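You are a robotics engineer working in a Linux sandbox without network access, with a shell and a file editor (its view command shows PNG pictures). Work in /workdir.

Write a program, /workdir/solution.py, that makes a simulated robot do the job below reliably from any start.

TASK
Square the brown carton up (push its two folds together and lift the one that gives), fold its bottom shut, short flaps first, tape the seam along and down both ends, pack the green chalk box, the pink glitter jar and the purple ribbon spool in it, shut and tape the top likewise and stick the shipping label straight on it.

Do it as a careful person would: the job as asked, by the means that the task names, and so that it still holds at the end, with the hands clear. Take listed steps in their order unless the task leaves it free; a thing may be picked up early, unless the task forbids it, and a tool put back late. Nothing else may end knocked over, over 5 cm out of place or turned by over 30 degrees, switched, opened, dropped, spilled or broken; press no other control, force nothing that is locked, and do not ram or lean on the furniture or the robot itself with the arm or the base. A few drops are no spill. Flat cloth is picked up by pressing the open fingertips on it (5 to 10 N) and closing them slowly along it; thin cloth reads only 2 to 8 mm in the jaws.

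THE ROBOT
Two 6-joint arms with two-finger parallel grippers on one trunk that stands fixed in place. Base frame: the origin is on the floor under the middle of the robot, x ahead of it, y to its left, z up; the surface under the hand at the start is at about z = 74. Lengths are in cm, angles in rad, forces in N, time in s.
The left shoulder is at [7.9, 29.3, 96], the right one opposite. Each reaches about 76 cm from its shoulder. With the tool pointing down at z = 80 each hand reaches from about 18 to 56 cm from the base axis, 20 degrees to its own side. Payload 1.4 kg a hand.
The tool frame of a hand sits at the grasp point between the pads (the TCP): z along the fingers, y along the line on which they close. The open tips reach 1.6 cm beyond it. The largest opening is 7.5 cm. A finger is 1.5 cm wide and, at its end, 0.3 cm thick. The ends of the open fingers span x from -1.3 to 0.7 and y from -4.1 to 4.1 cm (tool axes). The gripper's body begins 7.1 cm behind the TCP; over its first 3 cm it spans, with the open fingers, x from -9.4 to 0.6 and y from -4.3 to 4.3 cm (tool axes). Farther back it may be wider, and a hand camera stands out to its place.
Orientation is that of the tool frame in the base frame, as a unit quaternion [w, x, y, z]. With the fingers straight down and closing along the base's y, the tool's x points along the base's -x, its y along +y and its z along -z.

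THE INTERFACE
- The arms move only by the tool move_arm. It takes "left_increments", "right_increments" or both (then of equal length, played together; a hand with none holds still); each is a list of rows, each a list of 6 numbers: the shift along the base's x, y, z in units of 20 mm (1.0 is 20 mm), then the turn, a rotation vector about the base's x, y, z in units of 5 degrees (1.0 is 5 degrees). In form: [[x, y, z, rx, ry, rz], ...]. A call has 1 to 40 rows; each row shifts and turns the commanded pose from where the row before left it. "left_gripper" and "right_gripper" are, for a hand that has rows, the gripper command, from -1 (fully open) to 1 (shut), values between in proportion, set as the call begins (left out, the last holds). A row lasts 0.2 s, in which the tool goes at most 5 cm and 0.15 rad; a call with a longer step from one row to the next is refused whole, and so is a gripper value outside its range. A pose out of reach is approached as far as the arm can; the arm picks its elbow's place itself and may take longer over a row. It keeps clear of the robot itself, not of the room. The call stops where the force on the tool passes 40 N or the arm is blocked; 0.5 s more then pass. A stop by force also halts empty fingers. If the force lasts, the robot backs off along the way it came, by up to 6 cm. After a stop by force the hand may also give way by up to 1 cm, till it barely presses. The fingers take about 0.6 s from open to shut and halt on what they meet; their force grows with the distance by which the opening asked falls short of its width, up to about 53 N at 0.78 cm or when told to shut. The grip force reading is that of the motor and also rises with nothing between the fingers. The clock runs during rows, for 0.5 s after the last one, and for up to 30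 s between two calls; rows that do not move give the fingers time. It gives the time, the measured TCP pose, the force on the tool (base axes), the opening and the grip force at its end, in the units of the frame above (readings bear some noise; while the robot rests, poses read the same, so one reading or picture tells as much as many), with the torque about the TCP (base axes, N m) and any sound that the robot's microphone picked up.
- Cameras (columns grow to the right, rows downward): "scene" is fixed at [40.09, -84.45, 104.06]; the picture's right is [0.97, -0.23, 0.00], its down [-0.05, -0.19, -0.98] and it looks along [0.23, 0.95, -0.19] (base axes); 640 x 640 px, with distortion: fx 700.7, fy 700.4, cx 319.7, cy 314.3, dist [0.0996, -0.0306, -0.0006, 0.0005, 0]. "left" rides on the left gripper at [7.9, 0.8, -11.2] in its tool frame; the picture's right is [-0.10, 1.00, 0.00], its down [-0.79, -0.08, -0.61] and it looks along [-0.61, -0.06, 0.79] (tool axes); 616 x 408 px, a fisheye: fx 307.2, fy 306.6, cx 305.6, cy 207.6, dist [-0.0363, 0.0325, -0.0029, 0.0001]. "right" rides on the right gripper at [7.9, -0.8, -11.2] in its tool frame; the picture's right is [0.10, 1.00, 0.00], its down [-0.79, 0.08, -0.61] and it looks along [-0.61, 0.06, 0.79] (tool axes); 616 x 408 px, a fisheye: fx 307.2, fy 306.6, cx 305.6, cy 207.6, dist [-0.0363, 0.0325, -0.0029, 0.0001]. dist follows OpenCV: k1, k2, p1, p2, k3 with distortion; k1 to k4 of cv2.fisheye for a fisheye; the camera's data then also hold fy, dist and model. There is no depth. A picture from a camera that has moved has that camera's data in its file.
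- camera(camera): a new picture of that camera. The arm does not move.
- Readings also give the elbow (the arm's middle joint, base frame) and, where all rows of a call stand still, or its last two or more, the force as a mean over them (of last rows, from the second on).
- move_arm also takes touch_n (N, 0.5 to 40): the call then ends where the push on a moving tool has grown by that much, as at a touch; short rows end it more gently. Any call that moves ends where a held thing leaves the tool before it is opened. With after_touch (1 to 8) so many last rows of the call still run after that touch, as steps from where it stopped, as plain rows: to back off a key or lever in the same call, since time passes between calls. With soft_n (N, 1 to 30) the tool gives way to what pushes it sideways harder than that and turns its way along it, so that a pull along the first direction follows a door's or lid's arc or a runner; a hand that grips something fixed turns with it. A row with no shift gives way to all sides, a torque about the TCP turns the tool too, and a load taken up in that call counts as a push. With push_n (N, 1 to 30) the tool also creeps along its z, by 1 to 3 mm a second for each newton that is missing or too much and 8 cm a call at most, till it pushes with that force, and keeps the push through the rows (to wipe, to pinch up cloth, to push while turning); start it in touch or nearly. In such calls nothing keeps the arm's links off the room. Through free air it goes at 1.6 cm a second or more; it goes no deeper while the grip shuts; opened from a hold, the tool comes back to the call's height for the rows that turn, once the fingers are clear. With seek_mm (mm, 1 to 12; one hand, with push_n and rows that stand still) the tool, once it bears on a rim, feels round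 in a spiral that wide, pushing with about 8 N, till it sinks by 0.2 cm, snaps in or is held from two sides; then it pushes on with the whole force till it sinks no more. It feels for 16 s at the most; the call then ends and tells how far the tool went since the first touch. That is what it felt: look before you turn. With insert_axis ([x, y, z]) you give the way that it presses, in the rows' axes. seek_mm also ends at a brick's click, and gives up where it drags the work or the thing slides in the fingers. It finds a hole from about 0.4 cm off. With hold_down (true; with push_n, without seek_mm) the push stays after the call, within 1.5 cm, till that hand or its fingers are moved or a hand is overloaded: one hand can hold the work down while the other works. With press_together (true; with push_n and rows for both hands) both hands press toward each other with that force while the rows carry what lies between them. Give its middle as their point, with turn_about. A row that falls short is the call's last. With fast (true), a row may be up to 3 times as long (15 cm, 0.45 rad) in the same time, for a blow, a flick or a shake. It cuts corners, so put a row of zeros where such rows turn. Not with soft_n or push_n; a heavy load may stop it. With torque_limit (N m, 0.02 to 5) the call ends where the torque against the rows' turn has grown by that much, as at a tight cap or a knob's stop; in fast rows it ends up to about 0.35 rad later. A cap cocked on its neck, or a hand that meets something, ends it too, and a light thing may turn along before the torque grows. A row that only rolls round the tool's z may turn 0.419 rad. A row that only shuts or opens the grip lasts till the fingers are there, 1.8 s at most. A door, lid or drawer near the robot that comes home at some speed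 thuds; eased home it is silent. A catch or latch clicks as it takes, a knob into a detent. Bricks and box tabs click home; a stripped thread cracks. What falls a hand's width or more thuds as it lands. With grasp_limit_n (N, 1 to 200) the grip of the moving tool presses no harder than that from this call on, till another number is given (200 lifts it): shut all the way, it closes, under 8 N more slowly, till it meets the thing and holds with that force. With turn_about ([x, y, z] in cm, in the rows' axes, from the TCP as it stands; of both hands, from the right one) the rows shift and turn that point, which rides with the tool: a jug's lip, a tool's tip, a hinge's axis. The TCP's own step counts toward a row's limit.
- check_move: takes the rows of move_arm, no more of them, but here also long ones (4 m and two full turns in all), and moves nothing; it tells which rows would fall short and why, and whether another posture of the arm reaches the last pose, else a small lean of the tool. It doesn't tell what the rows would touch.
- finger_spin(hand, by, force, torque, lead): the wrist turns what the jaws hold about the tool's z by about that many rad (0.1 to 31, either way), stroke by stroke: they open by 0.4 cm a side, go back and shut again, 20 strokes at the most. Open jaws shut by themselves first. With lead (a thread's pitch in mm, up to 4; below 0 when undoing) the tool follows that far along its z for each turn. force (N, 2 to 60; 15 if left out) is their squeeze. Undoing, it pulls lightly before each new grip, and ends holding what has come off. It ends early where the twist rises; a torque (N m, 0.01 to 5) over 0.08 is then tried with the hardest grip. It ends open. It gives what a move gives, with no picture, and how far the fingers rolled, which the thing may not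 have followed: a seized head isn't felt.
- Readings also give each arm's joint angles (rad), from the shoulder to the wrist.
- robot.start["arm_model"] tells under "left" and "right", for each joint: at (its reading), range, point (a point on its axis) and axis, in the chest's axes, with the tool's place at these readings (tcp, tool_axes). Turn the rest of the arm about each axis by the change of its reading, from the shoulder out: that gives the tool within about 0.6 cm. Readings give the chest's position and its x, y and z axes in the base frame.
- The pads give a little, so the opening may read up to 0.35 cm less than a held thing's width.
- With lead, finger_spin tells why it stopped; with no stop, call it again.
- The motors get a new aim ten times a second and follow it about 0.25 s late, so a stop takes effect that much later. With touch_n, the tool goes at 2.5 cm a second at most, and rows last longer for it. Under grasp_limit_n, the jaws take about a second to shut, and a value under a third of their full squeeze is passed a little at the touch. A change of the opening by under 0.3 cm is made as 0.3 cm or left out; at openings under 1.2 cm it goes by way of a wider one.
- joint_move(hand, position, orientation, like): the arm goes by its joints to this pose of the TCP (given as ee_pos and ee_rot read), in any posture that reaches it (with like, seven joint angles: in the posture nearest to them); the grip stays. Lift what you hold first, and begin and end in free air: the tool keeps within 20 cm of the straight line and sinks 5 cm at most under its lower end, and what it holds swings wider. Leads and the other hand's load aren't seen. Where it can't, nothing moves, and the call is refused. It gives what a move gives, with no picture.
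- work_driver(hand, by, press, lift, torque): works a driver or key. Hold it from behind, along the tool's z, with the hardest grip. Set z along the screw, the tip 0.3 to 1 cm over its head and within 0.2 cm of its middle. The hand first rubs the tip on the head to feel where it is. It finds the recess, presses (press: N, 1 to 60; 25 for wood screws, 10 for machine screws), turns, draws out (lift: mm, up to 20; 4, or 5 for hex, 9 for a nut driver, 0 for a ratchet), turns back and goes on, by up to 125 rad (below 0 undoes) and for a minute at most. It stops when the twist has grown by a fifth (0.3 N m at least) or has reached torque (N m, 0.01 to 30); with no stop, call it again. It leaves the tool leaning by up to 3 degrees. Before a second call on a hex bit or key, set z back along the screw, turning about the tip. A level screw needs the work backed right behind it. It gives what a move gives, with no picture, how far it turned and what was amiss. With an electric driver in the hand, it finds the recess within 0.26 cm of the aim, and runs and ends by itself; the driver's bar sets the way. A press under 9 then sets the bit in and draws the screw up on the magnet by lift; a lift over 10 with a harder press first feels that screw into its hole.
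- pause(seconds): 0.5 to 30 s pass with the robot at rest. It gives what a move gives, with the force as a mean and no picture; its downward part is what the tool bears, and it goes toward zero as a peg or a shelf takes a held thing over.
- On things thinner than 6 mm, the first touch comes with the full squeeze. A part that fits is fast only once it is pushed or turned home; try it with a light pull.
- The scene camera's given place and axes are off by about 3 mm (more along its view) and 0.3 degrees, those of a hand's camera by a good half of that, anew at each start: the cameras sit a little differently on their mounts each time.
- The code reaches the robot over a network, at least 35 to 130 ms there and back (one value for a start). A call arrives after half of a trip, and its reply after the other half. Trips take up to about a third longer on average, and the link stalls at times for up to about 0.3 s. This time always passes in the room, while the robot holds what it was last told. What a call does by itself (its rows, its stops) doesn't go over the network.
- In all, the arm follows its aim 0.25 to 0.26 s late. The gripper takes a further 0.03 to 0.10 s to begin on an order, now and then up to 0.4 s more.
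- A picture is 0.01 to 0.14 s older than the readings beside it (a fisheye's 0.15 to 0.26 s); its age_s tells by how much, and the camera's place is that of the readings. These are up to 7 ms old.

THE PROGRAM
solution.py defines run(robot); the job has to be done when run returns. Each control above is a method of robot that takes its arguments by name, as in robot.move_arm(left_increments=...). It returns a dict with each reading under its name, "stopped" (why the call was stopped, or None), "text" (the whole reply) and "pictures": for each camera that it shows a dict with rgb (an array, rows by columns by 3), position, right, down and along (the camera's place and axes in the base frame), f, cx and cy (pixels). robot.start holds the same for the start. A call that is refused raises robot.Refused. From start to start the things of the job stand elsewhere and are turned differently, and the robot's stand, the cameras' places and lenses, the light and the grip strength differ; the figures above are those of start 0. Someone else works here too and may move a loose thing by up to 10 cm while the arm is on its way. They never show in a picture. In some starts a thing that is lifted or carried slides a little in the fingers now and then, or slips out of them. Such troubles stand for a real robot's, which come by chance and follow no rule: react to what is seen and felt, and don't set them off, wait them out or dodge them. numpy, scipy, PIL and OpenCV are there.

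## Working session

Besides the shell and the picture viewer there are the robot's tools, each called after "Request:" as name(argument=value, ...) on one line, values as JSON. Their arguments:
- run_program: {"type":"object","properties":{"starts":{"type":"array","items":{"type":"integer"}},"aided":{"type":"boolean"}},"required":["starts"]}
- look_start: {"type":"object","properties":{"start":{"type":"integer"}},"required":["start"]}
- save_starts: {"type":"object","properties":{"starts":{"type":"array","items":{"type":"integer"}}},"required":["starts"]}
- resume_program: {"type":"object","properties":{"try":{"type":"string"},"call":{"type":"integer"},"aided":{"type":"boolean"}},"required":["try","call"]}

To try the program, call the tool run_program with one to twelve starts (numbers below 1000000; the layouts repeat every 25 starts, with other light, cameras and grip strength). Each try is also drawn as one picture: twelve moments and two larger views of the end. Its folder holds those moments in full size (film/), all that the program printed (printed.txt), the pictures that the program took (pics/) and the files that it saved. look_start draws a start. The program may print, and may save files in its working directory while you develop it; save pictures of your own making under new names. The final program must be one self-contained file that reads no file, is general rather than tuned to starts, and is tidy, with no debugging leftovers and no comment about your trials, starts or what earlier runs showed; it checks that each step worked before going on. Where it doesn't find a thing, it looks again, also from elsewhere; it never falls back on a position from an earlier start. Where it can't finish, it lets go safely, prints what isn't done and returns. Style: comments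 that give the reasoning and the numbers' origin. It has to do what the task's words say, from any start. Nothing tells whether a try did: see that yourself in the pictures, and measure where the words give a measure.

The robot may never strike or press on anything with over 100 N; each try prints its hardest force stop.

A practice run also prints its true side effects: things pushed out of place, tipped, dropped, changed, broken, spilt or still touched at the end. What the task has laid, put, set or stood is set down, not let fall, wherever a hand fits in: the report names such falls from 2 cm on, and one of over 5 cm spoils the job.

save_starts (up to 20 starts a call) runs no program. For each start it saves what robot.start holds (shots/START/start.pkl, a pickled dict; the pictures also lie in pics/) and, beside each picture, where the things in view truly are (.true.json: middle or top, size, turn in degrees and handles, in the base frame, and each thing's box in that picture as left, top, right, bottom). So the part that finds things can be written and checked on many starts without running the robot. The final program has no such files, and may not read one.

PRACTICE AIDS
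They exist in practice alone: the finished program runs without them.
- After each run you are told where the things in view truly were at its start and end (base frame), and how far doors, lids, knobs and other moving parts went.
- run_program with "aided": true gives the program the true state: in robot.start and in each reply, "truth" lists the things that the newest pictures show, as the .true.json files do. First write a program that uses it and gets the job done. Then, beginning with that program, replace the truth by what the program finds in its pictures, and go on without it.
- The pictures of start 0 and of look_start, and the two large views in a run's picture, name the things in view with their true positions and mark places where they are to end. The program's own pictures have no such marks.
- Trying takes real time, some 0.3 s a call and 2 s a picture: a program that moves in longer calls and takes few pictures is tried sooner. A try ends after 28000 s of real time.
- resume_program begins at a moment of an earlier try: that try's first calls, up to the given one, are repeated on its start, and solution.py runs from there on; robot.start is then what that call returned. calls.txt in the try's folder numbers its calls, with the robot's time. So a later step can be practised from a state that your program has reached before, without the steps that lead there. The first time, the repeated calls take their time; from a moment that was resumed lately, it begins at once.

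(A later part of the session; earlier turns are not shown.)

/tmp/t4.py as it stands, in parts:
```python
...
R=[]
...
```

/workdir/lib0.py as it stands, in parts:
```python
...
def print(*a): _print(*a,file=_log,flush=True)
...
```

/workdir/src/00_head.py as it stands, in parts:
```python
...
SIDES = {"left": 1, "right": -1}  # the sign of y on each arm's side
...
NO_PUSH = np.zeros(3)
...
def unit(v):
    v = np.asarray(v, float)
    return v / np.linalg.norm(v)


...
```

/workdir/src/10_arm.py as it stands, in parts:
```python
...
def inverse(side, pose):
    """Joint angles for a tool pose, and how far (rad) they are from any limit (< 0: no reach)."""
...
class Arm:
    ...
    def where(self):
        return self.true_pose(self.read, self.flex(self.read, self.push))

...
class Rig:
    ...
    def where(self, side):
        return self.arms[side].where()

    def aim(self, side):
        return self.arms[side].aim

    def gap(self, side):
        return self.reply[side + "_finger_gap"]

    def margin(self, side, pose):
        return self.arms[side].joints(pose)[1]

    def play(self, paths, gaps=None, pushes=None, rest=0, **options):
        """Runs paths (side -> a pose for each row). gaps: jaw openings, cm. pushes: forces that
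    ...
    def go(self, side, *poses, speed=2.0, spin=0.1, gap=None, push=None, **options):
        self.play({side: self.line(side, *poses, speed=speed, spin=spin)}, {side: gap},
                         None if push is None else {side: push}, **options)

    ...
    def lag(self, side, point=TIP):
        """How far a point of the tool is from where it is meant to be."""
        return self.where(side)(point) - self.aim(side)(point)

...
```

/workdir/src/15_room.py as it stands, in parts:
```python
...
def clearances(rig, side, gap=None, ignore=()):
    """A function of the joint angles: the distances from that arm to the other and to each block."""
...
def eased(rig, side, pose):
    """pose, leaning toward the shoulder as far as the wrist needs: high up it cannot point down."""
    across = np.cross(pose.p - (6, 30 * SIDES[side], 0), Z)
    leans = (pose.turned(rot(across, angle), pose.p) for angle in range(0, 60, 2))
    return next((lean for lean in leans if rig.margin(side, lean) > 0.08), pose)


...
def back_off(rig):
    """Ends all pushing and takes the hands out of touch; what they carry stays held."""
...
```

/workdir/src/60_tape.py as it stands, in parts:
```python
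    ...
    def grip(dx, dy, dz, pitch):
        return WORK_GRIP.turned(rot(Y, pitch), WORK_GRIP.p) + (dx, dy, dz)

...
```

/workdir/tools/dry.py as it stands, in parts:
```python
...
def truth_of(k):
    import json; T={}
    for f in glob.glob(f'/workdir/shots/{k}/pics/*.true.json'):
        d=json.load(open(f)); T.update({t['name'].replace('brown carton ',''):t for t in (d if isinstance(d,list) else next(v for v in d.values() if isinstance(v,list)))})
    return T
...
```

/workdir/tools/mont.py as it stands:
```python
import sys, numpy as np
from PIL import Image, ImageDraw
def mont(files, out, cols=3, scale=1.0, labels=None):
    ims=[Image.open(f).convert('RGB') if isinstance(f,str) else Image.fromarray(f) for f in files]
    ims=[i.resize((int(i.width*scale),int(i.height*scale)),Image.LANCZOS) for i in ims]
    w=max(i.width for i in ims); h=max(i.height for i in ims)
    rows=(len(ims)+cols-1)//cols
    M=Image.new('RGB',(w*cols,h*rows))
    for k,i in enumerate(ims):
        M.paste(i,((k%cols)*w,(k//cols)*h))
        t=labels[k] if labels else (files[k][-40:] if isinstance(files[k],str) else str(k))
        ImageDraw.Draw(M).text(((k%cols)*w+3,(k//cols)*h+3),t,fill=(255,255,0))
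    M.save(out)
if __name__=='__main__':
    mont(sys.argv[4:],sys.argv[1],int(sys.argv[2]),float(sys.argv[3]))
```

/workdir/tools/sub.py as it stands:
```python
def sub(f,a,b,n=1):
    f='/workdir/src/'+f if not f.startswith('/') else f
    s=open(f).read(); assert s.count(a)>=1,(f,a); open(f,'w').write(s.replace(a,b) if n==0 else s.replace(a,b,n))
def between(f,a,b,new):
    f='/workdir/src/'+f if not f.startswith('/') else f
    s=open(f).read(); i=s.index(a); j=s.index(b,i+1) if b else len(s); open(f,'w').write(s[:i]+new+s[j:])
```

```bash
cd /workdir && cat > /tmp/e.py <<'EOF'
exec(open('/workdir/tools/sub.py').read())
between('15_room.py','def back_off',None,'''def back_off(rig):
    """Ends all pushing and takes the hands out of touch; what they carry stays held."""
    def stepped(side, pose):
        with suppress(Halted):
            if rig.margin(side, pose) > 0.03:
                rig.go(side, pose, speed=1)
                if np.linalg.norm(rig.lag(side)) < 2:
                    return True
                rig.go(side, rig.where(side))  # it is caught; pulling on would only wind the arm up
        return False

    for arm in rig.arms.values():
        arm.aim, arm.push, arm.trim = arm.where(), NO_PUSH, np.zeros(6)
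    with suppress(Halted):
        rig.play({side: [rig.aim(side)] * 2 for side in SIDES})
    for side, arm in rig.arms.items():
        if not arm.holds and clearances(rig, side)(arm.read)[2:].min() < 1.5:
            with suppress(Halted):
                rig.grip(side, rig.gap(side) + 3, grasp_limit_n=200)
            stepped(side, arm.aim + -3 * arm.aim.R[:, 2])
    ways = {side: [way for way in product((-1, 0, 1), (-1, 0, 1), (0, 1)) if any(way)] for side in SIDES}
    for _, side in product(range(7), SIDES):
        if clearances(rig, side)(rig.arms[side].read)[1:].min() < 1.5:
            # Straight up, unless another way leads farther off the robot itself.
            from_robot = clearances(rig, side, ignore=("table", *rig.room))
            steps = {way: eased(rig, side, rig.aim(side) + 3 * unit(way)) for way in ways[side]}
            way = max(steps, key=lambda way: min(3, from_robot(inverse(side, steps[way])[0])[1:].min()) + unit(way)[2])
            if not stepped(side, steps[way]):
                ways[side].remove(way)
''')
EOF
python3 /tmp/e.py; cat src/28_look.py; grep -v "^#\|catch up" runs/104_start110/log.txt | cut -c1-220 | head -30
```

```text
# ---------------------------------------------------------------- looking for things

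PARK = {side: Pose((27, 52 * g, 99), rot(Y, -20) @ DOWN) for side, g in SIDES.items()}
# Till the table has been seen, the arms stay 10 cm above it and short of its far side.
UNKNOWN = {"unseen": (Pose((60, 0, TABLE)), vec(40, 99, 8)), "far side": (Pose((83, 0, TABLE)), vec(20, 99, 28))}
GAZE = unit((-0.34, 0, 0.94))  # a line of sight (tool axes) that passes clear over the fingers


def vantages(rig, side, target, distances, tilts, through=()):
    """Joint angles, line of sight and tool pose of the ways in which a hand's camera can look at
    target from those distances and angles to the vertical, unhindered but by the blocks in through."""
    blocks = [block for name, block in rig.room.items() if name not in through]
    clear, found = clearances(rig, side), []
    for distance, tilt, bearing in product(distances, tilts, range(0, 360, 30)):
        ray = rot(Z, bearing) @ vec(sind(tilt), 0, -cosd(tilt))
        sight = np.array([(*target - back * ray, 1.0) for back in np.arange(3, distance, 1.5)])
        if all(to_block(sight, *block) > 0 for block in blocks):
            for roll in range(0, 360, 30):
                pose = tip_at(target - distance * ray, rot(ray, roll) @ axes(ray, x=X) @ axes(GAZE, x=X).T, CAMERA)
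                q, margin = inverse(side, pose)
                if margin > 0.17 and clear(q).min() > 2:
                    found.append((q, ray, pose))
    return found


def look_from(rig, side, pose):
    travel(rig, side, pose, rest=2)
    return rig.look(side)


def outlooks(rig, side, target, distances=(24, 32, 42), tilts=(10, 30, 50), through=()):
    """Pictures of target, one after the other, each from the handiest place not yet tried."""
    options = vantages(rig, side, target, distances, tilts, through)
    while options:
        _, ray, pose = min(options, key=lambda option: np.abs(option[0] - rig.arms[side].read).sum())
        options = [option for option in options if option[1] @ ray < cosd(25)]
        with suppress(NoWay):
            yield look_from(rig, side, pose)


def block_at(name, pose):
    return pose @ BLOCKS[name][0], BLOCKS[name][1]


def plain(name, pose):
    """Round things have no heading."""
    return pose if name in SHAPES else Pose(pose.p)


def parts_of(name):
    return (name, "label") if name == "feeder" else (name,)


def put(rig, name, pose):
    rig.things[name] = pose = plain(name, pose)
    rig.room.update({part: block_at(part, pose) for part in parts_of(name)})


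def recognise(rig, views, name, area=EVERYWHERE):
    """Notes a thing's place if the views show it. A true fit agrees in 60 to 80 % of the pixels
    or of the rim (print and glare take the rest), a chance one in under 35 %."""
    pose, quality = search(views, name, area, [block for other, block in rig.room.items() if other not in (name, *UNKNOWN)])
    note("  sees", name, pose and numbers_of(pose), quality, len(views))  # DEV
    if quality > 0.4:
        if name in ("flat carton", "chalk box") and name in rig.things and pose.R[:, 0] @ rig.things[name].R[:, 0] < 0:
            pose = pose @ Pose(R=rot(Z, 180))  # their outlines look the same from both ends
        put(rig, name, pose)
    return quality > 0.4


def find(rig, name, side):
    """Looks for a thing round its last place, then all over the table."""
    if name in rig.things:
        middle, views = rig.things[name](CLUES[name][1] if name in CLUES else 2 * Z), []
        for view in islice(outlooks(rig, side, middle, through=parts_of(name)), 4):
            views.append(view)
            if len(views) > 1 and recognise(rig, views, name, (middle[:2] - 16, middle[:2] + 16)):
                return rig.things[name]
    views = []
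    for side, g in SIDES.items():
        park(rig, OTHER[side])
        for x, y in product((40, 60), (5, 30, 55)):
            views += islice(outlooks(rig, side, vec(x, g * y - 15, TABLE + 3), through=["unseen"]), 1)
    if not recognise(rig, views, name):
        raise Trouble(f"the {name} is not to be found")
    return rig.things[name]


def park(rig, side):
    if not alike(rig.aim(side), PARK[side], 3, 10):
        travel(rig, side, PARK[side])


def spotted(rig, side, name):
    """A thing's exact place, if the hand's camera shows it about where it is on record."""
    before, view = rig.things[name], rig.look(side)
    if name in SHAPES:
        now, quality = refine([view], name, [before])
    else:
        now, quality = search([view], name, (before.p[:2] - 5, before.p[:2] + 5))
    note("  hover", rig.robot.n, name, now and numbers_of(before.inv() @ now), quality); showerr(rig, name, now)  # DEV
    if quality < 0.35 or not alike(now, before, 1.5, 8):
        return None
    # The flatter the line of sight, the less it tells of a small thing's distance.
    ray = unit(before.p - view.pose.p) * (1, 1, 0) * (name in ITEMS)
    return now + (before.p - now.p) @ ray * ray


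def close_in(rig, side, name, choose, gap, hover=6.0):
    """Takes the open fingers down round a thing, in the grip (in its frame) that choose(its pose)
    gives, and returns that grip. Someone may move it meanwhile, so the hand looks from above and once
    more when it is down; it does without that only if a search has just found the thing unmoved."""
    def tool(up):
        return eased(rig, side, rig.things[name] @ grip + up * Z)

    unmoved = False
    for _ in range(6):
        grip = choose(rig.things[name])
        travel(rig, side, tool(hover), gap=gap, rest=2)
        now = spotted(rig, side, name)
        if now or unmoved:
            put(rig, name, now or rig.things[name])
            rig.go(side, tool(2.5))
            rig.settle(side)
            rig.go(side, tool(0), speed=0.6, rest=2)
            if rig.lag(side)[2] < 0.7 and (spotted(rig, side, name) or unmoved):
                return grip
            rise(rig, side, hover, speed=1.2)
        before = rig.things[name]
        unmoved = alike(find(rig, name, side), before, 1.5, 6)
    raise Trouble(f"the {name} does not stay in its place")
  sees flat carton [ 46.7 -25.4  74.1] 0.9 3
calibration 17 0.44 [ 45.7 -26.1  74.2]
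  sees leaflet [ 71.6 -30.7  14.2] 0.58 20
  sees feeder [60.2 13.2 26. ] 0.81 20
  sees gun [ 64.8 -55.8  17.3] 0.72 20
  sees chalk box [ 47.4   8.3 -12.4] 0.67 20
  sees ribbon spool [41.7 20.5  0. ] 0.65 20
  sees glitter jar [34.5 12.2  0. ] 0.56 20
offset [-1.6 -0.1  0. ]
CKPT 1 39 75.6
===== 1 make room
  place to fold and tape [ 46.5 -13.  137. ] 1.2
  place to fold and tape [ 50.  -17.5 137. ] 1.11
  place to pack [36. -4. 40.] 1.11
  stand 26 90 left [135, 1]
  place to square the carton [ 42.  -28.   74.2] 0.91
  CPU 39 24.19 MB 425
  hover 41 chalk box [ 0.1  0.1 -0.6] 0.74
      err -0.5 -0.2 yaw 0.0
  hover 47 chalk box [ 0.2 -0.1 -0.7] 0.83
      err -0.6 -0.3 yaw -0.6
    chalk box in box 33.8 0.2 -3.1 tilt 0 in hand -1.9 0.4 1.6
  moves chalk box left [ 47.5   8.4 -13. ] [32. 30. 20.] 3
  place to lay the gun [ 62.  -56.9  24. ] 1.11
  place to lay the gun aside [ 76.2 -66.1   0. ] 1.04
  CPU 57 19.46 MB 425
  sees gun [ 64.5 -55.9  16.3] 0.75 2
  hover 63 gun [0.4 0.1 1. ] 0.67
      err -0.5 0.0 yaw -0.6
  hover 69 gun [0.6 1.5 2.8] 0.74
```

```bash
cd /workdir && cat src/25_shapes.py src/22_fit.py; ls runs/104_start110/ runs/104_start110/pics | head -60 | tr '\n' ' '
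```

```text
# ---------------------------------------------------------------- the things on the table
# Each has its origin on the table; the sizes (cm) are measured in calibrated pictures.

def cuboid(low, high):
    return np.array([(x, y, z) for x in (low[0], high[0]) for y in (low[1], high[1]) for z in (low[2], high[2])], float)


def drum(radius, low, high):
    return np.vstack([circle(radius, low), circle(radius, high)])


ITEMS = {"chalk box": vec(8.8, 5.2, 2.4), "glitter jar": vec(4.6, 4.6, 3.6), "ribbon spool": vec(5.2, 5.2, 2.8)}
LABEL = cuboid((-5, -3.1, 7.5), (5, 3.1, 7.5))
SHAPES = {
    "flat carton": [(cuboid((-16.7, -12, 0.5), (16.7, 12, 1.1)), "card")],
    "gun": [(drum(5.5, 0.5, 5.3) + (-10.5, 6.2, 0), "orange"), (circle(3.75, 5.3) + (-10.5, 6.2, 0), "blue"),
            (cuboid((-29.8, 2.3, 1.3), (-17, 4.4, 4.5)), "blue")],
    "chalk box": [(cuboid((-4.4, -2.6, 0), (4.4, 2.6, 2.4)), "green"), (cuboid((-3.9, -2.1, 2.4), (3.9, 2.1, 2.4)), None)],
    "feeder": [(cuboid((-1.4, -6, 0), (9.2, 6, 7.3)), "slate"), (LABEL, "white")],  # under the label's middle, x away from the robot
    "leaflet": [(np.array([(x, y, z) for x, z in ((0, 0), (13.4, 26.5)) for y in (-21, 21)]), "white")],
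}
# To search for each: a colour of it, that colour's middle in its frame and width, and headings to try.
CLUES = {"flat carton": ("card", (0, 0, 1), 24, (0, 45, 90, 135)), "gun": ("orange", (-10.5, 6.2, 4.5), 10, range(0, 360, 5)),
         "chalk box": ("green", (0, 0, 1.8), 7, (0, 45, 90, 135)), "feeder": ("slate", (4, 0, 5), 12, (-40, 0, 40)),
         "leaflet": ("white", (3, 0, 6), 24, (0,))}
# The block that each takes up, in its own frame.
BLOCKS = {"flat carton": (Pose((0, 0, 0.65)), vec(17, 12.1, 0.65)), "gun": (Pose((-14.2, 5.1, 2.9)), vec(15.7, 6.6, 2.9)),
          "feeder": (Pose((3.9, 0, 3.8)), vec(5.4, 6, 3.8)), "label": (Pose(7.4 * Z), vec(5, 3.1, 0.3)),
          "leaflet": (Pose((7.6, 0, 12.8), rot(Y, 26.8)), vec(1, 21, 15)),
          **{name: (Pose(size[2] / 2 * Z), size / 2) for name, size in ITEMS.items()}}
TABLE_HALF = vec(35, 60)
EVERYWHERE = vec(20, -90), vec(95, 45)


def posed(pose, parts):
    return [(pose(points), colour) for points, colour in parts]


def refine(views, name, guesses):
    """The pose, near the guesses, in which a thing's shape fits the views best, and how well."""
    points = np.vstack([points for points, _ in SHAPES[name]])
    middle = (points.min(0) + points.max(0)) / 2
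    centres = np.array([guess(middle) for guess in guesses])
    radius = 1.1 * np.linalg.norm(points - middle, axis=1).max() + 2 + np.ptp(centres, axis=0).max() / 2
    patches = patches_of(views, centres.mean(0), radius)
    if not patches:
        return guesses[0], 0.0

    def pose(x, y, yaw):
        return flat(x, y, yaw) @ Pose(-middle * (1, 1, 0))

    numbers, quality = fit(patches, lambda *numbers: posed(pose(*numbers), SHAPES[name]),
                           [numbers_of(guess @ Pose(middle)) for guess in guesses],
                           vec(radius / 8, radius / 8, 10))
    return pose(*numbers), quality


def search_round(views, name, area, taken):
    """The jar is nearly as grey as the table, so both round things are found by the rim of their
    top. The spool's has a purple ring (log B/G over 0.1), the jar's no colour at all."""
    radius = ITEMS[name][0] / 2
    for place, share in rims(views, radius, TABLE + ITEMS[name][2], area):
        top = place + np.vstack([circle(part * radius, 0) for part in (0.2, 0.5, 0.72, 0.8, 0.88)])
        hues = [[view.sample(view.chroma[..., k], top) for k in (0, 1)] for view in views if view.sample(1.0 - view.hidden, top).mean() > 0.6]
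        if hues and all(to_block(vec(*place, 1)[None], *block) > 0 for block in taken):
            purple, colourful = np.median([(np.percentile(hue[1], 85), np.percentile(np.abs(hue), 85)) for hue in hues], 0)
            if purple > 0.06 if name == "ribbon spool" else purple < 0.05 and colourful < 0.12:
                return flat(*place[:2], 0), share
    return None, 0.0


def search(views, name, area=EVERYWHERE, taken=()):
    """Looks for a thing all over an area, but not in the blocks that are taken by others.
    Returns its pose and how well it fits there."""
    if name not in SHAPES:
        return search_round(views, name, area, taken)
    colour, middle, size, headings = CLUES[name]
    found = [refine(views, name, [flat(*place[:2], yaw) @ Pose(vec(-1, -1, 0) * middle) for yaw in headings])
             for place in blots(views, colour, TABLE + middle[2], size, area)]
    return max(found, key=lambda found: found[1], default=(None, 0.0))


def search_table(views):
    """The frame in the middle of the table top: where a rectangle of its size covers most grey."""
    grid, found = table_grid(vec(0, -130), vec(130, 90), 1.0), []
    for yaw in range(-6, 7):
        turned = grid @ rot(Z, yaw).T
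        cover = uniform_filter(colour_map(views, "table", turned), (2 * TABLE_HALF).astype(int) - 1, mode="constant")
        found.append((cover.max(), *turned[np.unravel_index(cover.argmax(), cover.shape)][:2], yaw))
    return flat(*max(found)[1:])


# ---------------------------------------------------------------- fitting models to pictures
# A model is a list of convex parts, (corner points, colour), the nearer ones last.

class Patch:
    """The part of a picture round a thing, redrawn as a pinhole camera aimed at it would see it,
    so that straight edges are straight."""

    def __init__(self, view, centre, radius):
        ray = centre - view.pose.p
        half = np.tan(np.arcsin(min(radius / np.linalg.norm(ray), 0.75)))
        self.view, self.pose = view, Pose(view.pose.p, axes(ray, x=view.pose.R[:, 0]))
        self.size = int(np.clip(2 * half * view.focal[0], 150, 330))
        self.focal = self.size / 2 / half
        u, v = np.meshgrid(*[(np.arange(self.size) - self.size / 2) / self.focal] * 2)
        source = view.project(self.pose(np.column_stack([u.ravel(), v.ravel(), np.ones(u.size)])))
        self.source, self.tints = source.reshape(self.size, self.size, 2).astype(np.float32), {}

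    def tint(self, name):
        if name not in self.tints:
            self.tints[name] = cv2.remap(self.view.tint(name), self.source, None, cv2.INTER_LINEAR)
        return self.tints[name]

    def masks(self, parts):
        """For each colour, the pixels in which the model shows it."""
        colours = list({colour for _, colour in parts})
        canvas = np.zeros((self.size, self.size), np.uint8)
        for points, colour in parts:
            local = (points - self.pose.p) @ self.pose.R
            pixels = local[:, :2] / np.maximum(local[:, 2:], 2) * self.focal + self.size / 2
            cv2.fillConvexPoly(canvas, cv2.convexHull((16 * pixels).astype(np.int32)), colours.index(colour) + 1, shift=4)
        return {colour: (canvas == k + 1).view(np.uint8) for k, colour in enumerate(colours) if colour}

    def evidence(self, parts):
        return sum(cv2.mean(self.tint(colour), mask)[0] * cv2.countNonZero(mask) for colour, mask in self.masks(parts).items())


def agreement(patches, parts):
    """Of all pixels that have a colour in the model or in the pictures, the share that has it in both."""
    both = either = 0
    for patch in patches:
        masks = patch.masks(parts)
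        near = cv2.dilate(sum(masks.values()), np.ones((patch.size // 10,) * 2, np.uint8)) > 0
        for colour, mask in masks.items():
            tint = patch.tint(colour)
            both += ((tint > 0) & (mask > 0)).sum()
            either += ((tint > 0) & near | (tint < 0) & (mask > 0)).sum()
    return both / (either + 100)


def fit(patches, model, guesses, steps):
    """The numbers for which model(*numbers) best covers its colours, and how well it then agrees.
    The six best guesses are improved a little, the best of these to the end."""
    def cost(u):
        return -sum(patch.evidence(model(*u * steps)) for patch in patches)

    def improve(start, scale, tries):
        found = minimize(cost, start, method="Nelder-Mead",
                         options={"initial_simplex": start + scale * np.vstack([0 * start, np.eye(len(start))]),
                                  "maxfev": tries * len(start), "xatol": 0.01, "fatol": np.inf})
        return found.fun, found.x

    best = min((improve(start, 1, 15) for start in sorted(np.divide(guesses, steps), key=cost)[:6]), key=lambda found: found[0])[1]
    for scale in (-1, 0.3):
        best = improve(best, scale, 40)[1]
    return best * steps, agreement(patches, model(*best * steps))


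def patches_of(views, centre, radius, count=4):
    """Patches from the nearest views that show centre and much of what is round it."""
    spots = centre + np.vstack([circle(0.2 * radius, 0, 8), circle(0.5 * radius, 0, 8)])
    shown = {view: view.sample(1.0 - view.hidden, spots).mean() for view in views}
    views = sorted((view for view in views if shown[view] > 0.4), key=lambda view: np.linalg.norm(view.pose.p - centre) / shown[view] ** 2)
    return [Patch(view, centre, radius) for view in views[:count]]


def colour_map(views, colour, grid):
    """The mean evidence of a colour on a grid of points, over the views that see each."""
    seen = np.array([view.sample(view.tint(colour), grid.reshape(-1, 3)) for view in views])
    return (seen.sum(0) / (np.abs(seen).sum(0) + 0.3)).reshape(grid.shape[:2])


def peaks(grid, score, apart, least):
    """The grid points, best first, that have the highest score within apart steps."""
    found = np.argwhere((score == maximum_filter(score, int(apart))) & (score > least))
    return [(grid[i, j], score[i, j]) for i, j in sorted(found, key=lambda peak: -score[tuple(peak)])]


def blots(views, colour, z, size, area):
    """The three likeliest places where a blot of a colour and about that size lies on a level."""
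    step = min(1.0, size / 12)
    grid = table_grid(*area, step, z)
    score = gaussian_filter(np.maximum(colour_map(views, colour, grid), 0), size / 3 / step, mode="constant")
    return [place for place, _ in peaks(grid, score, size / step, max(0.02, 0.3 * score.max()))[:3]]


def rims(views, radius, z, area):
    """The places where a level circle of that radius follows edges in the views, light on dark
    or dark on light, each with the share of the circle that does."""
    step = 0.12  # a pixel at the usual distance
    knots, reach = table_grid(*area, 8 * step, z), int(radius / step) + 3

    def fine(values):
        """Only every eighth point is projected, to save time."""
        return cv2.resize(values.reshape(*knots.shape[:2], -1).astype(np.float32), None, fx=8, fy=8)

    def round_ring(values, weights=1):
        return cv2.filter2D(values, -1, (ring * weights).astype(np.float32), borderType=cv2.BORDER_CONSTANT)

    offsets = step * (np.arange(-reach, reach + 1)[:, None] + 1j * np.arange(-reach, reach + 1))
    ring = np.exp(-((np.abs(offsets) - radius) / step) ** 2)
    ring /= ring.sum()
    # Doubled angles make the sense of an edge immaterial.
    doubled, total, cover = 2 * np.angle(offsets), 0, 0
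    for view in views:
        source = fine(view.project(knots.reshape(-1, 3)))
        light, seen = (cv2.remap(channel, source, None, cv2.INTER_LINEAR) for channel in (view.light, 1 - view.hidden.astype(np.float32)))
        a, b = np.gradient(cv2.GaussianBlur(np.log(light + 0.05), (7, 7), 0.8))
        # A step of 3 % in brightness, about the grain's height, counts half.
        weight = (cv2.erode(seen, np.ones((5, 5))) > 0.99) / (a * a + b * b + 0.012 ** 2)
        score = round_ring((a * a - b * b) * weight, np.cos(doubled)) + round_ring(2 * a * b * weight, np.sin(doubled))
        # Pictures taken from different postures agree to about 0.3 cm.
        total = total + 0.2 * score + 0.8 * cv2.dilate(score, np.ones((3, 3) if len(views) < 3 else (7, 7))).clip(0)
        cover = cover + seen
    return peaks(fine(knots).astype(float), gaussian_filter(total / (0.3 + round_ring(cover)), 1.5), radius / step, 0.2)[:8]
runs/104_start110/: calls.txt ckpt_1.pkl ckpt_2.pkl ckpt_3.pkl ckpt_4.pkl ckpt_5.pkl film film.png log.txt pics printed.txt see_158.pkl see_173.pkl see_198.pkl see_211.pkl see_226.pkl see_241.pkl see_277.pkl see_313.pkl see_349.pkl see_415.pkl see_451.pkl see_487.pkl solution.py survey.pkl  runs/104_start110/pics: 000_left.json 000_left.png 000_right.json 000_right.png 000_scene.json 000_scene.png 001_left.json 001_left.png 002_right.json 002_right.png 004_scene.json 004_scene.png 006_right.json 006_right.png 009_right.json 009_right.png 011_right.json 011_right.png 014_right.json 014_right.png 017_right.json 017_right.png 019_right.json 019_right.png 022_right.json 022_right.png 024_right.json 024_right.png 029_left.json 029_left.png 031_left.json 031_left.png 
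```

```bash
cd /workdir && grep -v "catch up" runs/104_start110/log.txt | cut -c1-200 | sed -n '30,48p'; echo ...; grep -n "gun\|TROUBLE\|=====" runs/104_start110/log.txt | cut -c1-160 | sed -n '8,50p'; cat runs/104_start110/printed.txt | head
```

```text
      err -0.5 0.0 yaw -0.6
  hover 69 gun [0.6 1.5 2.8] 0.74
      err -0.7 0.8 yaw 2.2
  sees gun [ 64.6 -55.6  18. ] 0.7 2
  hover 76 gun [ 0.3 -0.2 -0.6] 0.66
      err -0.5 -0.0 yaw -0.6
  hover 79 gun [0.4 1.3 2.2] 0.75
      err -0.7 0.7 yaw 1.6
#80 gun r tip 43.9 -58.6 75.2 lag -0.1 0.1 -0.2 (0 0 0) F (-3 1 2) g 2.18
    gun centre off -0.6 -0.2 0.2 yaw 17.0 tilt 1
    gun centre off -0.5 -0.3 0.8 yaw 0.0 tilt 0
      err -0.4 0.1 yaw 0.0
      err -0.4 0.1 yaw 0.0
  sees gun [ 75.6 -66.3  -1.1] 0.69 2
CKPT 2 91 196.3
===== 2 square the carton
  sees flat carton [ 35.5 -20.9 101.5] 0.62 3
  #96 flat [ 34.3 -20.1 105.5] err [-0.  -0.1  0.3] 1
  ERR 100 right [-0.009, -0.034, 0.159, -0.144] travel
...
33:  sees gun [ 64.6 -55.6  18. ] 0.7 2
34:  hover 76 gun [ 0.3 -0.2 -0.6] 0.66
36:  hover 79 gun [0.4 1.3 2.2] 0.75
38:#80 gun r tip 43.9 -58.6 75.2 lag -0.1 0.1 -0.2 (0 0 0) F (-3 1 2) g 2.18
39:    gun centre off -0.6 -0.2 0.2 yaw 17.0 tilt 1
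40:    gun centre off -0.5 -0.3 0.8 yaw 0.0 tilt 0
43:  sees gun [ 75.6 -66.3  -1.1] 0.69 2
45:===== 2 square the carton
95:===== 3 stand it up
101:===== 4 fold its bottom
125:===== 5 tape its bottom
126:  sees gun None 0.0 2
127:  sees gun None 0.0 3
128:  sees gun None 0.0 10
129:TROUBLE the gun is not to be found ['move_gun:take_gun(rig, lambda gun: carry_grip(rig', 'take_gun:find(rig, "gun", "right")', 'find:raise Trouble(f"the {na
131:  sees gun None 0.0 2
132:  sees gun None 0.0 3
133:  sees gun None 0.0 10
134:TROUBLE the gun is not to be found ['move_gun:take_gun(rig, lambda gun: carry_grip(rig', 'take_gun:find(rig, "gun", "right")', 'find:raise Trouble(f"the {na
136:  sees gun None 0.0 2
137:  sees gun None 0.0 3
138:  sees gun None 0.0 10
139:TROUBLE the gun is not to be found ['move_gun:take_gun(rig, lambda gun: carry_grip(rig', 'take_gun:find(rig, "gun", "right")', 'find:raise Trouble(f"the {na
141:  sees gun None 0.0 2
142:  sees gun None 0.0 3
143:  sees gun None 0.0 10
144:TROUBLE the gun is not to be found ['move_gun:take_gun(rig, lambda gun: carry_grip(rig', 'take_gun:find(rig, "gun", "right")', 'find:raise Trouble(f"the {na
145:  sees gun None 0.0 2
146:  sees gun None 0.0 3
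147:  sees gun None 0.0 10
148:TROUBLE the gun is not to be found ['move_gun:take_gun(rig, lambda gun: carry_grip(rig', 'take_gun:find(rig, "gun", "right")', 'find:raise Trouble(f"the {na
150:  sees gun None 0.0 2
151:  sees gun None 0.0 3
152:  sees gun None 0.0 10
153:TROUBLE the gun is not to be found ['move_gun:take_gun(rig, lambda gun: carry_grip(rig', 'take_gun:find(rig, "gun", "right")', 'find:raise Trouble(f"the {na
155:  sees gun None 0.0 2
156:  sees gun None 0.0 3
157:  sees gun None 0.0 10
158:TROUBLE the gun is not to be found ['move_gun:take_gun(rig, lambda gun: carry_grip(rig', 'take_gun:find(rig, "gun", "right")', 'find:raise Trouble(f"the {na
160:  sees gun None 0.0 2
161:  sees gun None 0.0 3
162:  sees gun [  40.5  -58.4 -170.1] 0.1 10
163:TROUBLE the gun is not to be found ['move_gun:take_gun(rig, lambda gun: carry_grip(rig', 'take_gun:find(rig, "gun", "right")', 'find:raise Trouble(f"the {na
Could not tape its bottom: the gun is not to be found
Could not tape its bottom: the gun is not to be found
Could not tape its bottom: the gun is not to be found
Could not tape its bottom: the gun is not to be found
Could not put the gun back: the gun is not to be found
Could not put the gun back: the gun is not to be found
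Could not put the gun back: the gun is not to be found
Could not put the gun back: the gun is not to be found
Not done: tape its bottom, turn it over, pack it, fold its top, tape its top, stick the label on, put the gun back
```

```bash
cd /workdir && ls runs/104_start110/pics/*.png | sed 's/.*\///' | tr '\n' ' ' | cut -c1-1300; cat src/20_view.py
```

```text
000_left.png 000_right.png 000_scene.png 001_left.png 002_right.png 004_scene.png 006_right.png 009_right.png 011_right.png 014_right.png 017_right.png 019_right.png 022_right.png 024_right.png 029_left.png 031_left.png 034_left.png 036_left.png 039_left.png 041_left.png 044_left.png 046_left.png 049_scene.png 052_left.png 059_left.png 074_right.png 076_right.png 079_right.png 085_right.png 089_right.png 091_right.png 093_right.png 097_right.png 108_right.png 111_right.png 113_left.png 115_right.png 116_scene.png 123_scene.png 132_left.png 134_right.png 135_scene.png 141_scene.png 149_left.png 152_right.png 153_scene.png 158_scene.png 181_left.png 183_right.png 184_scene.png 187_scene.png 196_left.png 199_right.png 200_scene.png 206_scene.png 223_left.png 225_right.png 226_scene.png 229_scene.png 236_left.png 238_right.png 239_scene.png 242_scene.png 251_left.png 253_right.png 254_scene.png 257_scene.png 266_left.png 268_right.png 269_scene.png 272_right.png 274_right.png 276_right.png 279_left.png 282_left.png 284_left.png 286_left.png 289_right.png 291_right.png 293_right.png 295_right.png 297_right.png 299_right.png 304_left.png 306_right.png 307_scene.png 310_right.png 312_right.png 314_right.png 317_left.png 319_left.png 322_left.png 324_left.png 327_right.png 329_right.png 


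# ---------------------------------------------------------------- pictures

# Colours as (log R/G, log B/G) against the grey table, which takes out the light and the
# camera's cast, and the angle (degrees) by which a pixel's hue may differ. Read off pictures.
TINTS = {"card": (0.21, -0.31, 12), "orange": (0.42, -0.8, 12), "blue": (-0.47, 0.42, 20),
         "green": (-0.6, -0.27, 20), "slate": (-0.08, 0.12, 35)}


class View:
    """A picture and its camera: projection both ways, and where each colour is."""

    def __init__(self, picture, arm=None, reading=None):
        self.rgb = np.asarray(picture["rgb"])[..., :3]
        self.focal = vec(picture["f"], picture.get("fy", picture["f"]))
        self.centre = vec(picture["cx"], picture["cy"])
        self.dist = np.array(picture.get("dist", np.zeros(5)), float)
        self.fisheye = picture.get("model") == "fisheye"
        self.pose = Pose(picture["position"], np.column_stack([picture[k] for k in ("right", "down", "along")]))
        self.arm = arm
        if arm is not None:
            self.mount = reading.inv() @ self.pose
            self.q, self.flex = arm.read, arm.flex(arm.read, arm.push)
            self.pose = self.placed(arm.error)
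        self.hidden = np.zeros(self.rgb.shape[:2], np.uint8)
        self.tints = {}

    def placed(self, error):
        return self.arm.true_pose(self.q, self.flex, error) @ self.mount

    def project(self, points, pose=None):
        pose = pose or self.pose
        local, k = (np.atleast_2d(points) - pose.p) @ pose.R, self.dist
        if self.fisheye:
            r = np.hypot(local[:, 0], local[:, 1]) + 1e-9
            t = np.minimum(np.arctan2(r, local[:, 2]), 1.6)
            xy = local[:, :2] * (t * np.polyval([k[3], k[2], k[1], k[0], 1], t * t) / r)[:, None]
        else:
            xy = np.clip(local[:, :2] / np.maximum(local[:, 2:], 1e-3), -1.2, 1.2)
            a, b = xy.T
            r2 = a * a + b * b
            xy = xy * np.polyval([k[4], k[1], k[0], 1], r2)[:, None] + np.column_stack(
                [2 * k[2] * a * b + k[3] * (r2 + 2 * a * a), k[2] * (r2 + 2 * b * b) + 2 * k[3] * a * b])
        return xy * self.focal + self.centre

    def sample(self, channel, points):
        """A channel's values where points appear; nil outside the picture."""
        return map_coordinates(channel, self.project(points).T[::-1], order=1)

    def hide(self, groups):
        """Marks what the arms cover. groups: lists of balls, each list a convex piece."""
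        for balls in groups:
            rays = balls[:, :3] - self.pose.p
            far = np.linalg.norm(rays, axis=1)
            seen = (rays @ self.pose.R[:, 2] > 0.3 * far) & (far > balls[:, 3] + 1)
            if seen.any():
                radii = self.focal[0] * np.tan(np.arcsin(balls[seen, 3] / far[seen]).clip(0, 0.8))
                rims = self.project(balls[seen, :3])[:, None] + radii[:, None, None] * circle(1, 0, 12)[:, :2]
                cv2.fillConvexPoly(self.hidden, cv2.convexHull(rims.reshape(-1, 2).astype(np.int32)), 1)

    def balance(self, last):
        """Measures colours against the table's, or against last where too little of it is in view."""
        rgb = gaussian_filter(self.rgb.astype(np.float32), (0.7, 0.7, 0)) + 3
        spots = table_grid(vec(35, -60), vec(65, 25), 1.0).reshape(-1, 3)
        seen = np.column_stack([self.sample(rgb[..., k] * (1 - self.hidden), spots) for k in range(3)])
        seen = seen[(seen.min(1) > 60) & (seen.max(1) < (1.35 if last is None else 1.12) * (seen / (1 if last is None else last / last[1])).min(1))]
        self.grey = last
        if len(seen) > 300 or last is None:
            self.grey = np.median(seen[seen[:, 1] > 0.7 * np.percentile(seen[:, 1], 80)], 0) if len(seen) else np.full(3, 140.0)
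        rgb /= self.grey
        self.light, self.chroma = rgb[..., 1], np.log(rgb[..., ::2] / rgb[..., 1:2])

    def tint(self, name):
        """For each pixel: 1 where it has that colour, -1 where it has another, 0 where one cannot tell."""
        if name not in self.tints:
            strength = np.linalg.norm(self.chroma, axis=2)
            if name == "white":  # 1.5 times as bright as the table and more; the closing fills in print
                score = 6 * (cv2.morphologyEx(self.light, cv2.MORPH_CLOSE, np.ones((5, 5))) - 1.25 - strength)
            elif name == "table":
                score = np.minimum(25 * (0.09 - strength), 6 * np.minimum(self.light - 0.45, 1.3 - self.light))
            else:
                *colour, spread = TINTS[name]
                along, across = (self.chroma @ np.array([colour, (-colour[1], colour[0])]).T / np.dot(colour, colour)).transpose(2, 0, 1)
                off = np.degrees(np.abs(np.arctan2(across, along)))
                score = np.minimum(4 * along - (3 if name == "orange" else 2), 3 * (1 - off / spread))
                if name == "slate":
                    score = np.minimum(score, 8 * (0.7 - self.light))
            black = (self.light < 0.5) & (strength < 0.09) | (self.light < 0.1)  # grippers, print, the lens's rim
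            self.tints[name] = np.where(black | (self.hidden > 0), 0, np.clip(score, -1, 1)).astype(np.float32)
        return self.tints[name]

    def edges(self, channel, points, outward, along, reach, least):
        """For points on a model's edges: the pixel within reach px where channel drops most
        on the way out, the edge's normal in the picture, and whether the drop is over least."""
        pixels = self.project(points)
        tangent = self.project(points + 0.1 * along) - pixels
        normal = tangent[:, ::-1] * (1, -1) / (np.linalg.norm(tangent, axis=1)[:, None] + 1e-9)
        normal *= np.sign(((self.project(points + 0.1 * outward) - pixels) * normal).sum(1))[:, None]
        t = np.arange(-reach - 2, reach + 2.01, 0.5)
        track = pixels[:, None] + normal[:, None] * t[None, :, None]
        values = map_coordinates(channel, [track[..., 1], track[..., 0]], order=1, cval=np.nan)
        drop = np.nan_to_num(values[:, :-4] - values[:, 4:])
        i, rows = np.clip(drop.argmax(1), 1, drop.shape[1] - 2), np.arange(len(points))
        a, b, c = drop[rows, i - 1], drop[rows, i], drop[rows, i + 1]
        offset = t[i + 2] + 0.5 * np.clip((a - c) / (2 * (a - 2 * b + c) - 1e-9), -1, 1)
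        return pixels + normal * offset[:, None], normal, b > least

    def brown(self):
        """Red less blue: high on card, about nil on the grey table and on the card's dark edges."""
        rgb = self.rgb.astype(np.float32)
        return gaussian_filter(rgb[..., 0] - rgb[..., 2], 0.7)


def sample_edges(segments, spacing=0.7):
    """(start, end, outward) segments as points with their outward and along directions."""
    points, outward, along = [], [], []
    for a, b, out in segments:
        a, b = np.asarray(a, float), np.asarray(b, float)
        for t in np.linspace(0, 1, int(np.linalg.norm(b - a) / spacing) + 2):
            points.append(a + t * (b - a))
            outward.append(out)
            along.append(unit(b - a))
    return np.array(points), np.array(outward, float), np.array(along)


def table_grid(low, high, step, z=TABLE):
    """Points on a level, as an array by x and y."""
    x, y = np.meshgrid(np.arange(low[0], high[0], step), np.arange(low[1], high[1], step), indexing="ij")
    return np.stack([x, y, np.full_like(x, z)], axis=2)


def circle(radius, z, count=24):
    turn = np.linspace(0, 360, count, endpoint=False)
    return np.column_stack([radius * cosd(turn), radius * sind(turn), np.full(count, z)])
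```

```bash
cd /workdir && rm -f view/a.png; P=runs/104_start110/pics; python3 tools/mont.py view/a.png 3 0.75 $P/108_right.png $P/111_right.png $P/272_right.png $P/274_right.png $P/276_right.png $P/299_right.png
```

```text
(no output)
```

View /workdir/view/a.png

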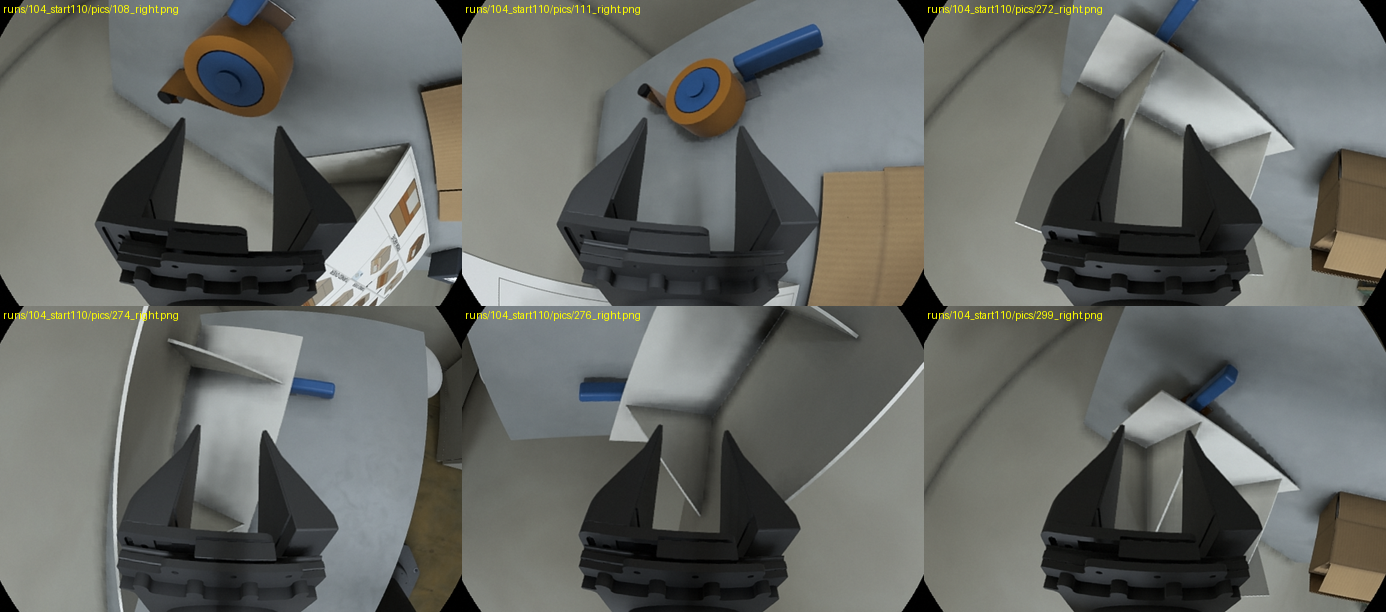

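```bash
cd /workdir && rm -f view/a.png; P=runs/104_start110/pics; python3 tools/mont.py view/a.png 4 0.55 $P/049_scene.png $P/116_scene.png $P/123_scene.png $P/135_scene.png $P/097_right.png $P/113_left.png $P/115_right.png $P/134_right.png; sed -n '40,60p' runs/104_start110/log.txt | cut -c1-170; grep -n "stop\|sound\|hear" runs/104_start110/calls.txt | head
```

```text
    gun centre off -0.5 -0.3 0.8 yaw 0.0 tilt 0
      err -0.4 0.1 yaw 0.0
      err -0.4 0.1 yaw 0.0
  sees gun [ 75.6 -66.3  -1.1] 0.69 2
CKPT 2 91 196.3
===== 2 square the carton
  sees flat carton [ 35.5 -20.9 101.5] 0.62 3
  #96 flat [ 34.3 -20.1 105.5] err [-0.  -0.1  0.3] 1
  catch up 98 right True [-2.1  0.9 -1.2] [ 2.7  5.8 -1.3]
  ERR 100 right [-0.009, -0.034, 0.159, -0.144] travel
  catch up 100 right True [ 2.1 -1.   1.2] [-6.5  0.5  1.4]
  sees flat carton [ 41.9 -27.9 103.5] 0.92 3
  #113 flat [ 41.8 -27.8 103.8] err [0.  0.  0.4] 2
  sees flat carton [ 42.6 -28.4  77. ] 0.91 3
  #129 flat [ 42.4 -28.1  77.9] err [ 0.1  0.1 -0. ] 2
#135 table l tip 45.9 -10.1 73.9 lag -0.3 0.2 0.7 (0 1 0) F (-4 4 8) g 0.0
#135 table r tip 38.5 -45.9 74.4 lag -0.1 0.1 1.2 (1 1 0) F (-2 2 5) g 0.58
{'left': array([18.4,  0.4, -0.1]), 'right': array([-18.2,   0.1,   0.4])}
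#137 touch l tip 45.9 -10.1 74.0 lag -0.3 0.2 0.8 (0 1 0) F (-5 3 7) g 0.0
#137 touch r tip 39.2 -44.2 74.5 lag 0.1 -0.5 0.0 (-1 -1 0) F (3 -5 0) g 0.6
{'left': array([18.4,  0.3, -0. ]), 'right': array([-16.4,  -0.2,   0.5])}
```

View /workdir/view/a.png

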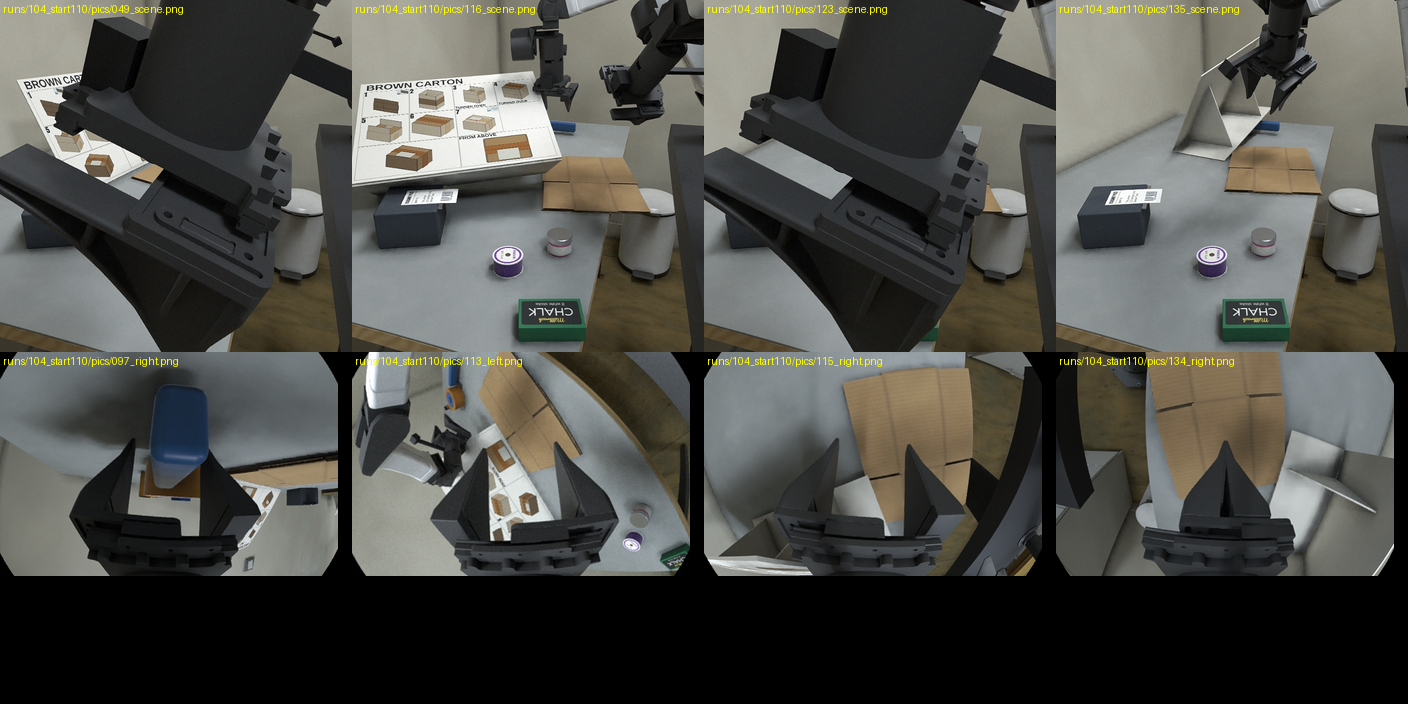

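```bash
cd /workdir && grep -H "sees leaflet" runs/104_start*/log.txt runs/098_start*/log.txt runs/095_start*/log.txt | sed 's/runs\///; s/\/log.txt:  sees leaflet//' ; cat > /tmp/a.py <<'EOF'
exec(open('/workdir/tools/dry.py').read())
for k in range(25):
    T=truth_of(k); t=T.get('leaflet'); print(k, t and (t['centre'],t['yaw']), end=' | ')
EOF
python3 /tmp/a.py; cat src/30_calib.py | sed -n 60,129p
```

```text
104_start106 [ 71.5 -12.4  -0.3] 0.67 20
104_start108 [ 76.5 -22.5  -1.4] 0.65 20
104_start109 [ 76.2 -21.7  13.3] 0.68 20
104_start110 [ 71.6 -30.7  14.2] 0.58 20
104_start113 [ 74.9 -18.1   8.8] 0.6 20
104_start116 [ 76.8 -22.   -7.2] 0.64 20
104_start129 [ 70.1 -15.4   2.1] 0.64 20
104_start131 [ 71.2 -12.4   2.6] 0.62 20
104_start132 [77.3 -7.6  3.8] 0.62 20
104_start132 [78.8 -7.7 -1.5] 0.64 20
104_start136 [ 80.6 -37.3   4.1] 0.62 20
104_start146 [ 75.6 -28.9   5.2] 0.67 20
104_start149 [ 67.3 -27.4  -9.4] 0.68 20
098_start100 [ 76.6 -16.    2.6] 0.59 20
098_start101 [ 78.8 -20.   -5.6] 0.68 20
098_start102 [ 86.5 -23.5   2.8] 0.66 20
098_start103 [ 75.8 -17.4  -4.3] 0.64 20
098_start104 [ 70.7 -15.    1.1] 0.63 20
098_start105 [ 80.6 -32.    5.8] 0.65 20
098_start106 [ 71.6 -12.3  -0.6] 0.67 20
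098_start107 [79.  -7.5 -1. ] 0.67 20
098_start108 [ 76.5 -22.7  -0.9] 0.65 20
098_start111 [ 80.2 -36.6   1.7] 0.64 20
098_start119 [ 67.9 -18.4   5.8] 0.6 20
098_start121 [ 75.8 -28.4   5.7] 0.66 20
095_start100 [ 75.9 -15.8   2.6] 0.62 20
095_start101 [ 78.9 -20.   -5.6] 0.68 20
095_start105 [ 80.  -31.8   5.4] 0.68 20
095_start106 [ 71.7 -12.4  -0.6] 0.67 20
095_start114 [ 68.7 -18.5  -9.8] 0.65 20
095_start115 [ 72.3 -14.2   1.5] 0.62 20
095_start118 [ 75.  -22.2   7.5] 0.66 20
095_start119 [ 67.8 -18.3   5.8] 0.6 20
095_start120 [ 77.6 -15.4   3.3] 0.54 20
095_start121 [ 75.7 -28.5   5.1] 0.66 20
095_start123 [ 73.6 -20.2   6.6] 0.62 20
095_start124 [ 67.  -27.6 -10.4] 0.64 20
0 None | 1 None | 2 None | 3 None | 4 None | 5 None | 6 None | 7 None | 8 None | 9 None | 10 ([74.3, -20.0, 87.3], -105.0) | 11 None | 12 None | 13 None | 14 None | 15 None | 16 None | 17 None | 18 None | 19 None | 20 None | 21 None | 22 None | 23 None | 24 None |                 pose = view.pose @ Pose(e[30:33], exp(e[33:]))
            else:
                pose = view.placed(e[:15] if view.arm.side == "left" else e[15:30])
            out.append(((view.project(place(points), pose) - pixels) * normals).sum(1) * 0.5)
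        return np.concatenate(out)

    u = least_squares(misses, np.r_[np.zeros(36), numbers_of(carton)], max_nfev=10).x
    note("calibration", len(matches), 2 * np.median(np.abs(misses(u)[36:])), u[36:])  # DEV
    if 2 * np.median(np.abs(misses(u)[36:])) > 1.0:
        return False
    for side, error in zip(SIDES, (u[:30] * spread[:30]).reshape(2, 15)):
        arm = rig.arms[side]
        q = arm.joints(arm.aim)[0]
        arm.error = error
        arm.aim = arm.true_pose(q, arm.flex(q, arm.push))
    rig.scene_error = Pose(u[30:33] * spread[30:33], exp(u[33:36] * spread[33:]))
    put(rig, "flat carton", flat(*u[36:]))
    return True


def survey(rig):
    """Calibrates both arms on the flat carton, and finds everything in the same pictures."""
    rig.room = dict(UNKNOWN)
    views = [rig.look(side) for side in SIDES]
    rig.play({side: rig.swing(side, PARK[side]) for side in SIDES})
    for _ in range(3):
        views.append(rig.look("scene"))
        if not recognise(rig, views, "flat carton"):
            find(rig, "flat carton", "right")
        carton = rig.things["flat carton"]
        for side in ("right", "left"):
            # Eight postures with the joints set as differently as can be, visited nearest first.
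            options = vantages(rig, side, carton.p, (30, 38, 46), (10, 30, 50), ("unseen", "flat carton"))
            spread, chosen = vec(2, 1, 1, 1, 1, 0.6), options[:1]
            for _ in range(min(8, len(options)) - 1):
                chosen.append(max(options, key=lambda a: min(np.linalg.norm((a[0] - b[0]) * spread) for b in chosen)))
            while chosen:
                nearest = np.argmin([np.abs(q - rig.arms[side].read).max() for q, _, _ in chosen])
                views.append(look_from(rig, side, chosen.pop(nearest)[2]))
            park(rig, side)
        views.append(rig.look("scene"))
        if calibrated(rig, carton, views):
            break
        views = []
    else:
        raise Trouble("the arms could not be calibrated")
    take_stock(rig, views)
    dump_views('survey.pkl', views, carton=carton, truth=rig.robot.ever)  # DEV


def calibrated(rig, carton, views):
    """Whether all views agree to a pixel after calibration; they don't if the carton was moved."""
    # Only the slots between the flaps tell its two ends apart.
    options = [(turned, [(view, match) for view in views if (match := match_flat(view, turned))])
               for turned in (carton, carton @ Pose(R=rot(Z, 180)))]
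    carton, matches = max(options, key=lambda option: sum(len(match[0]) for _, match in option[1]))
    if len(matches) < 0.7 * len(views) or not calibrate(rig, carton, matches):
        return False
    for view in views:
        view.pose = view.placed(view.arm.error) if view.arm else view.pose @ rig.scene_error
    return True


def take_stock(rig, views):
    rig.things["table"] = search_table(views)
    for name in ("leaflet", "feeder", "gun", "chalk box", "ribbon spool", "glitter jar"):
        if not recognise(rig, views, name):
            find(rig, name, "left")
    for name in UNKNOWN:
        del rig.room[name]
```

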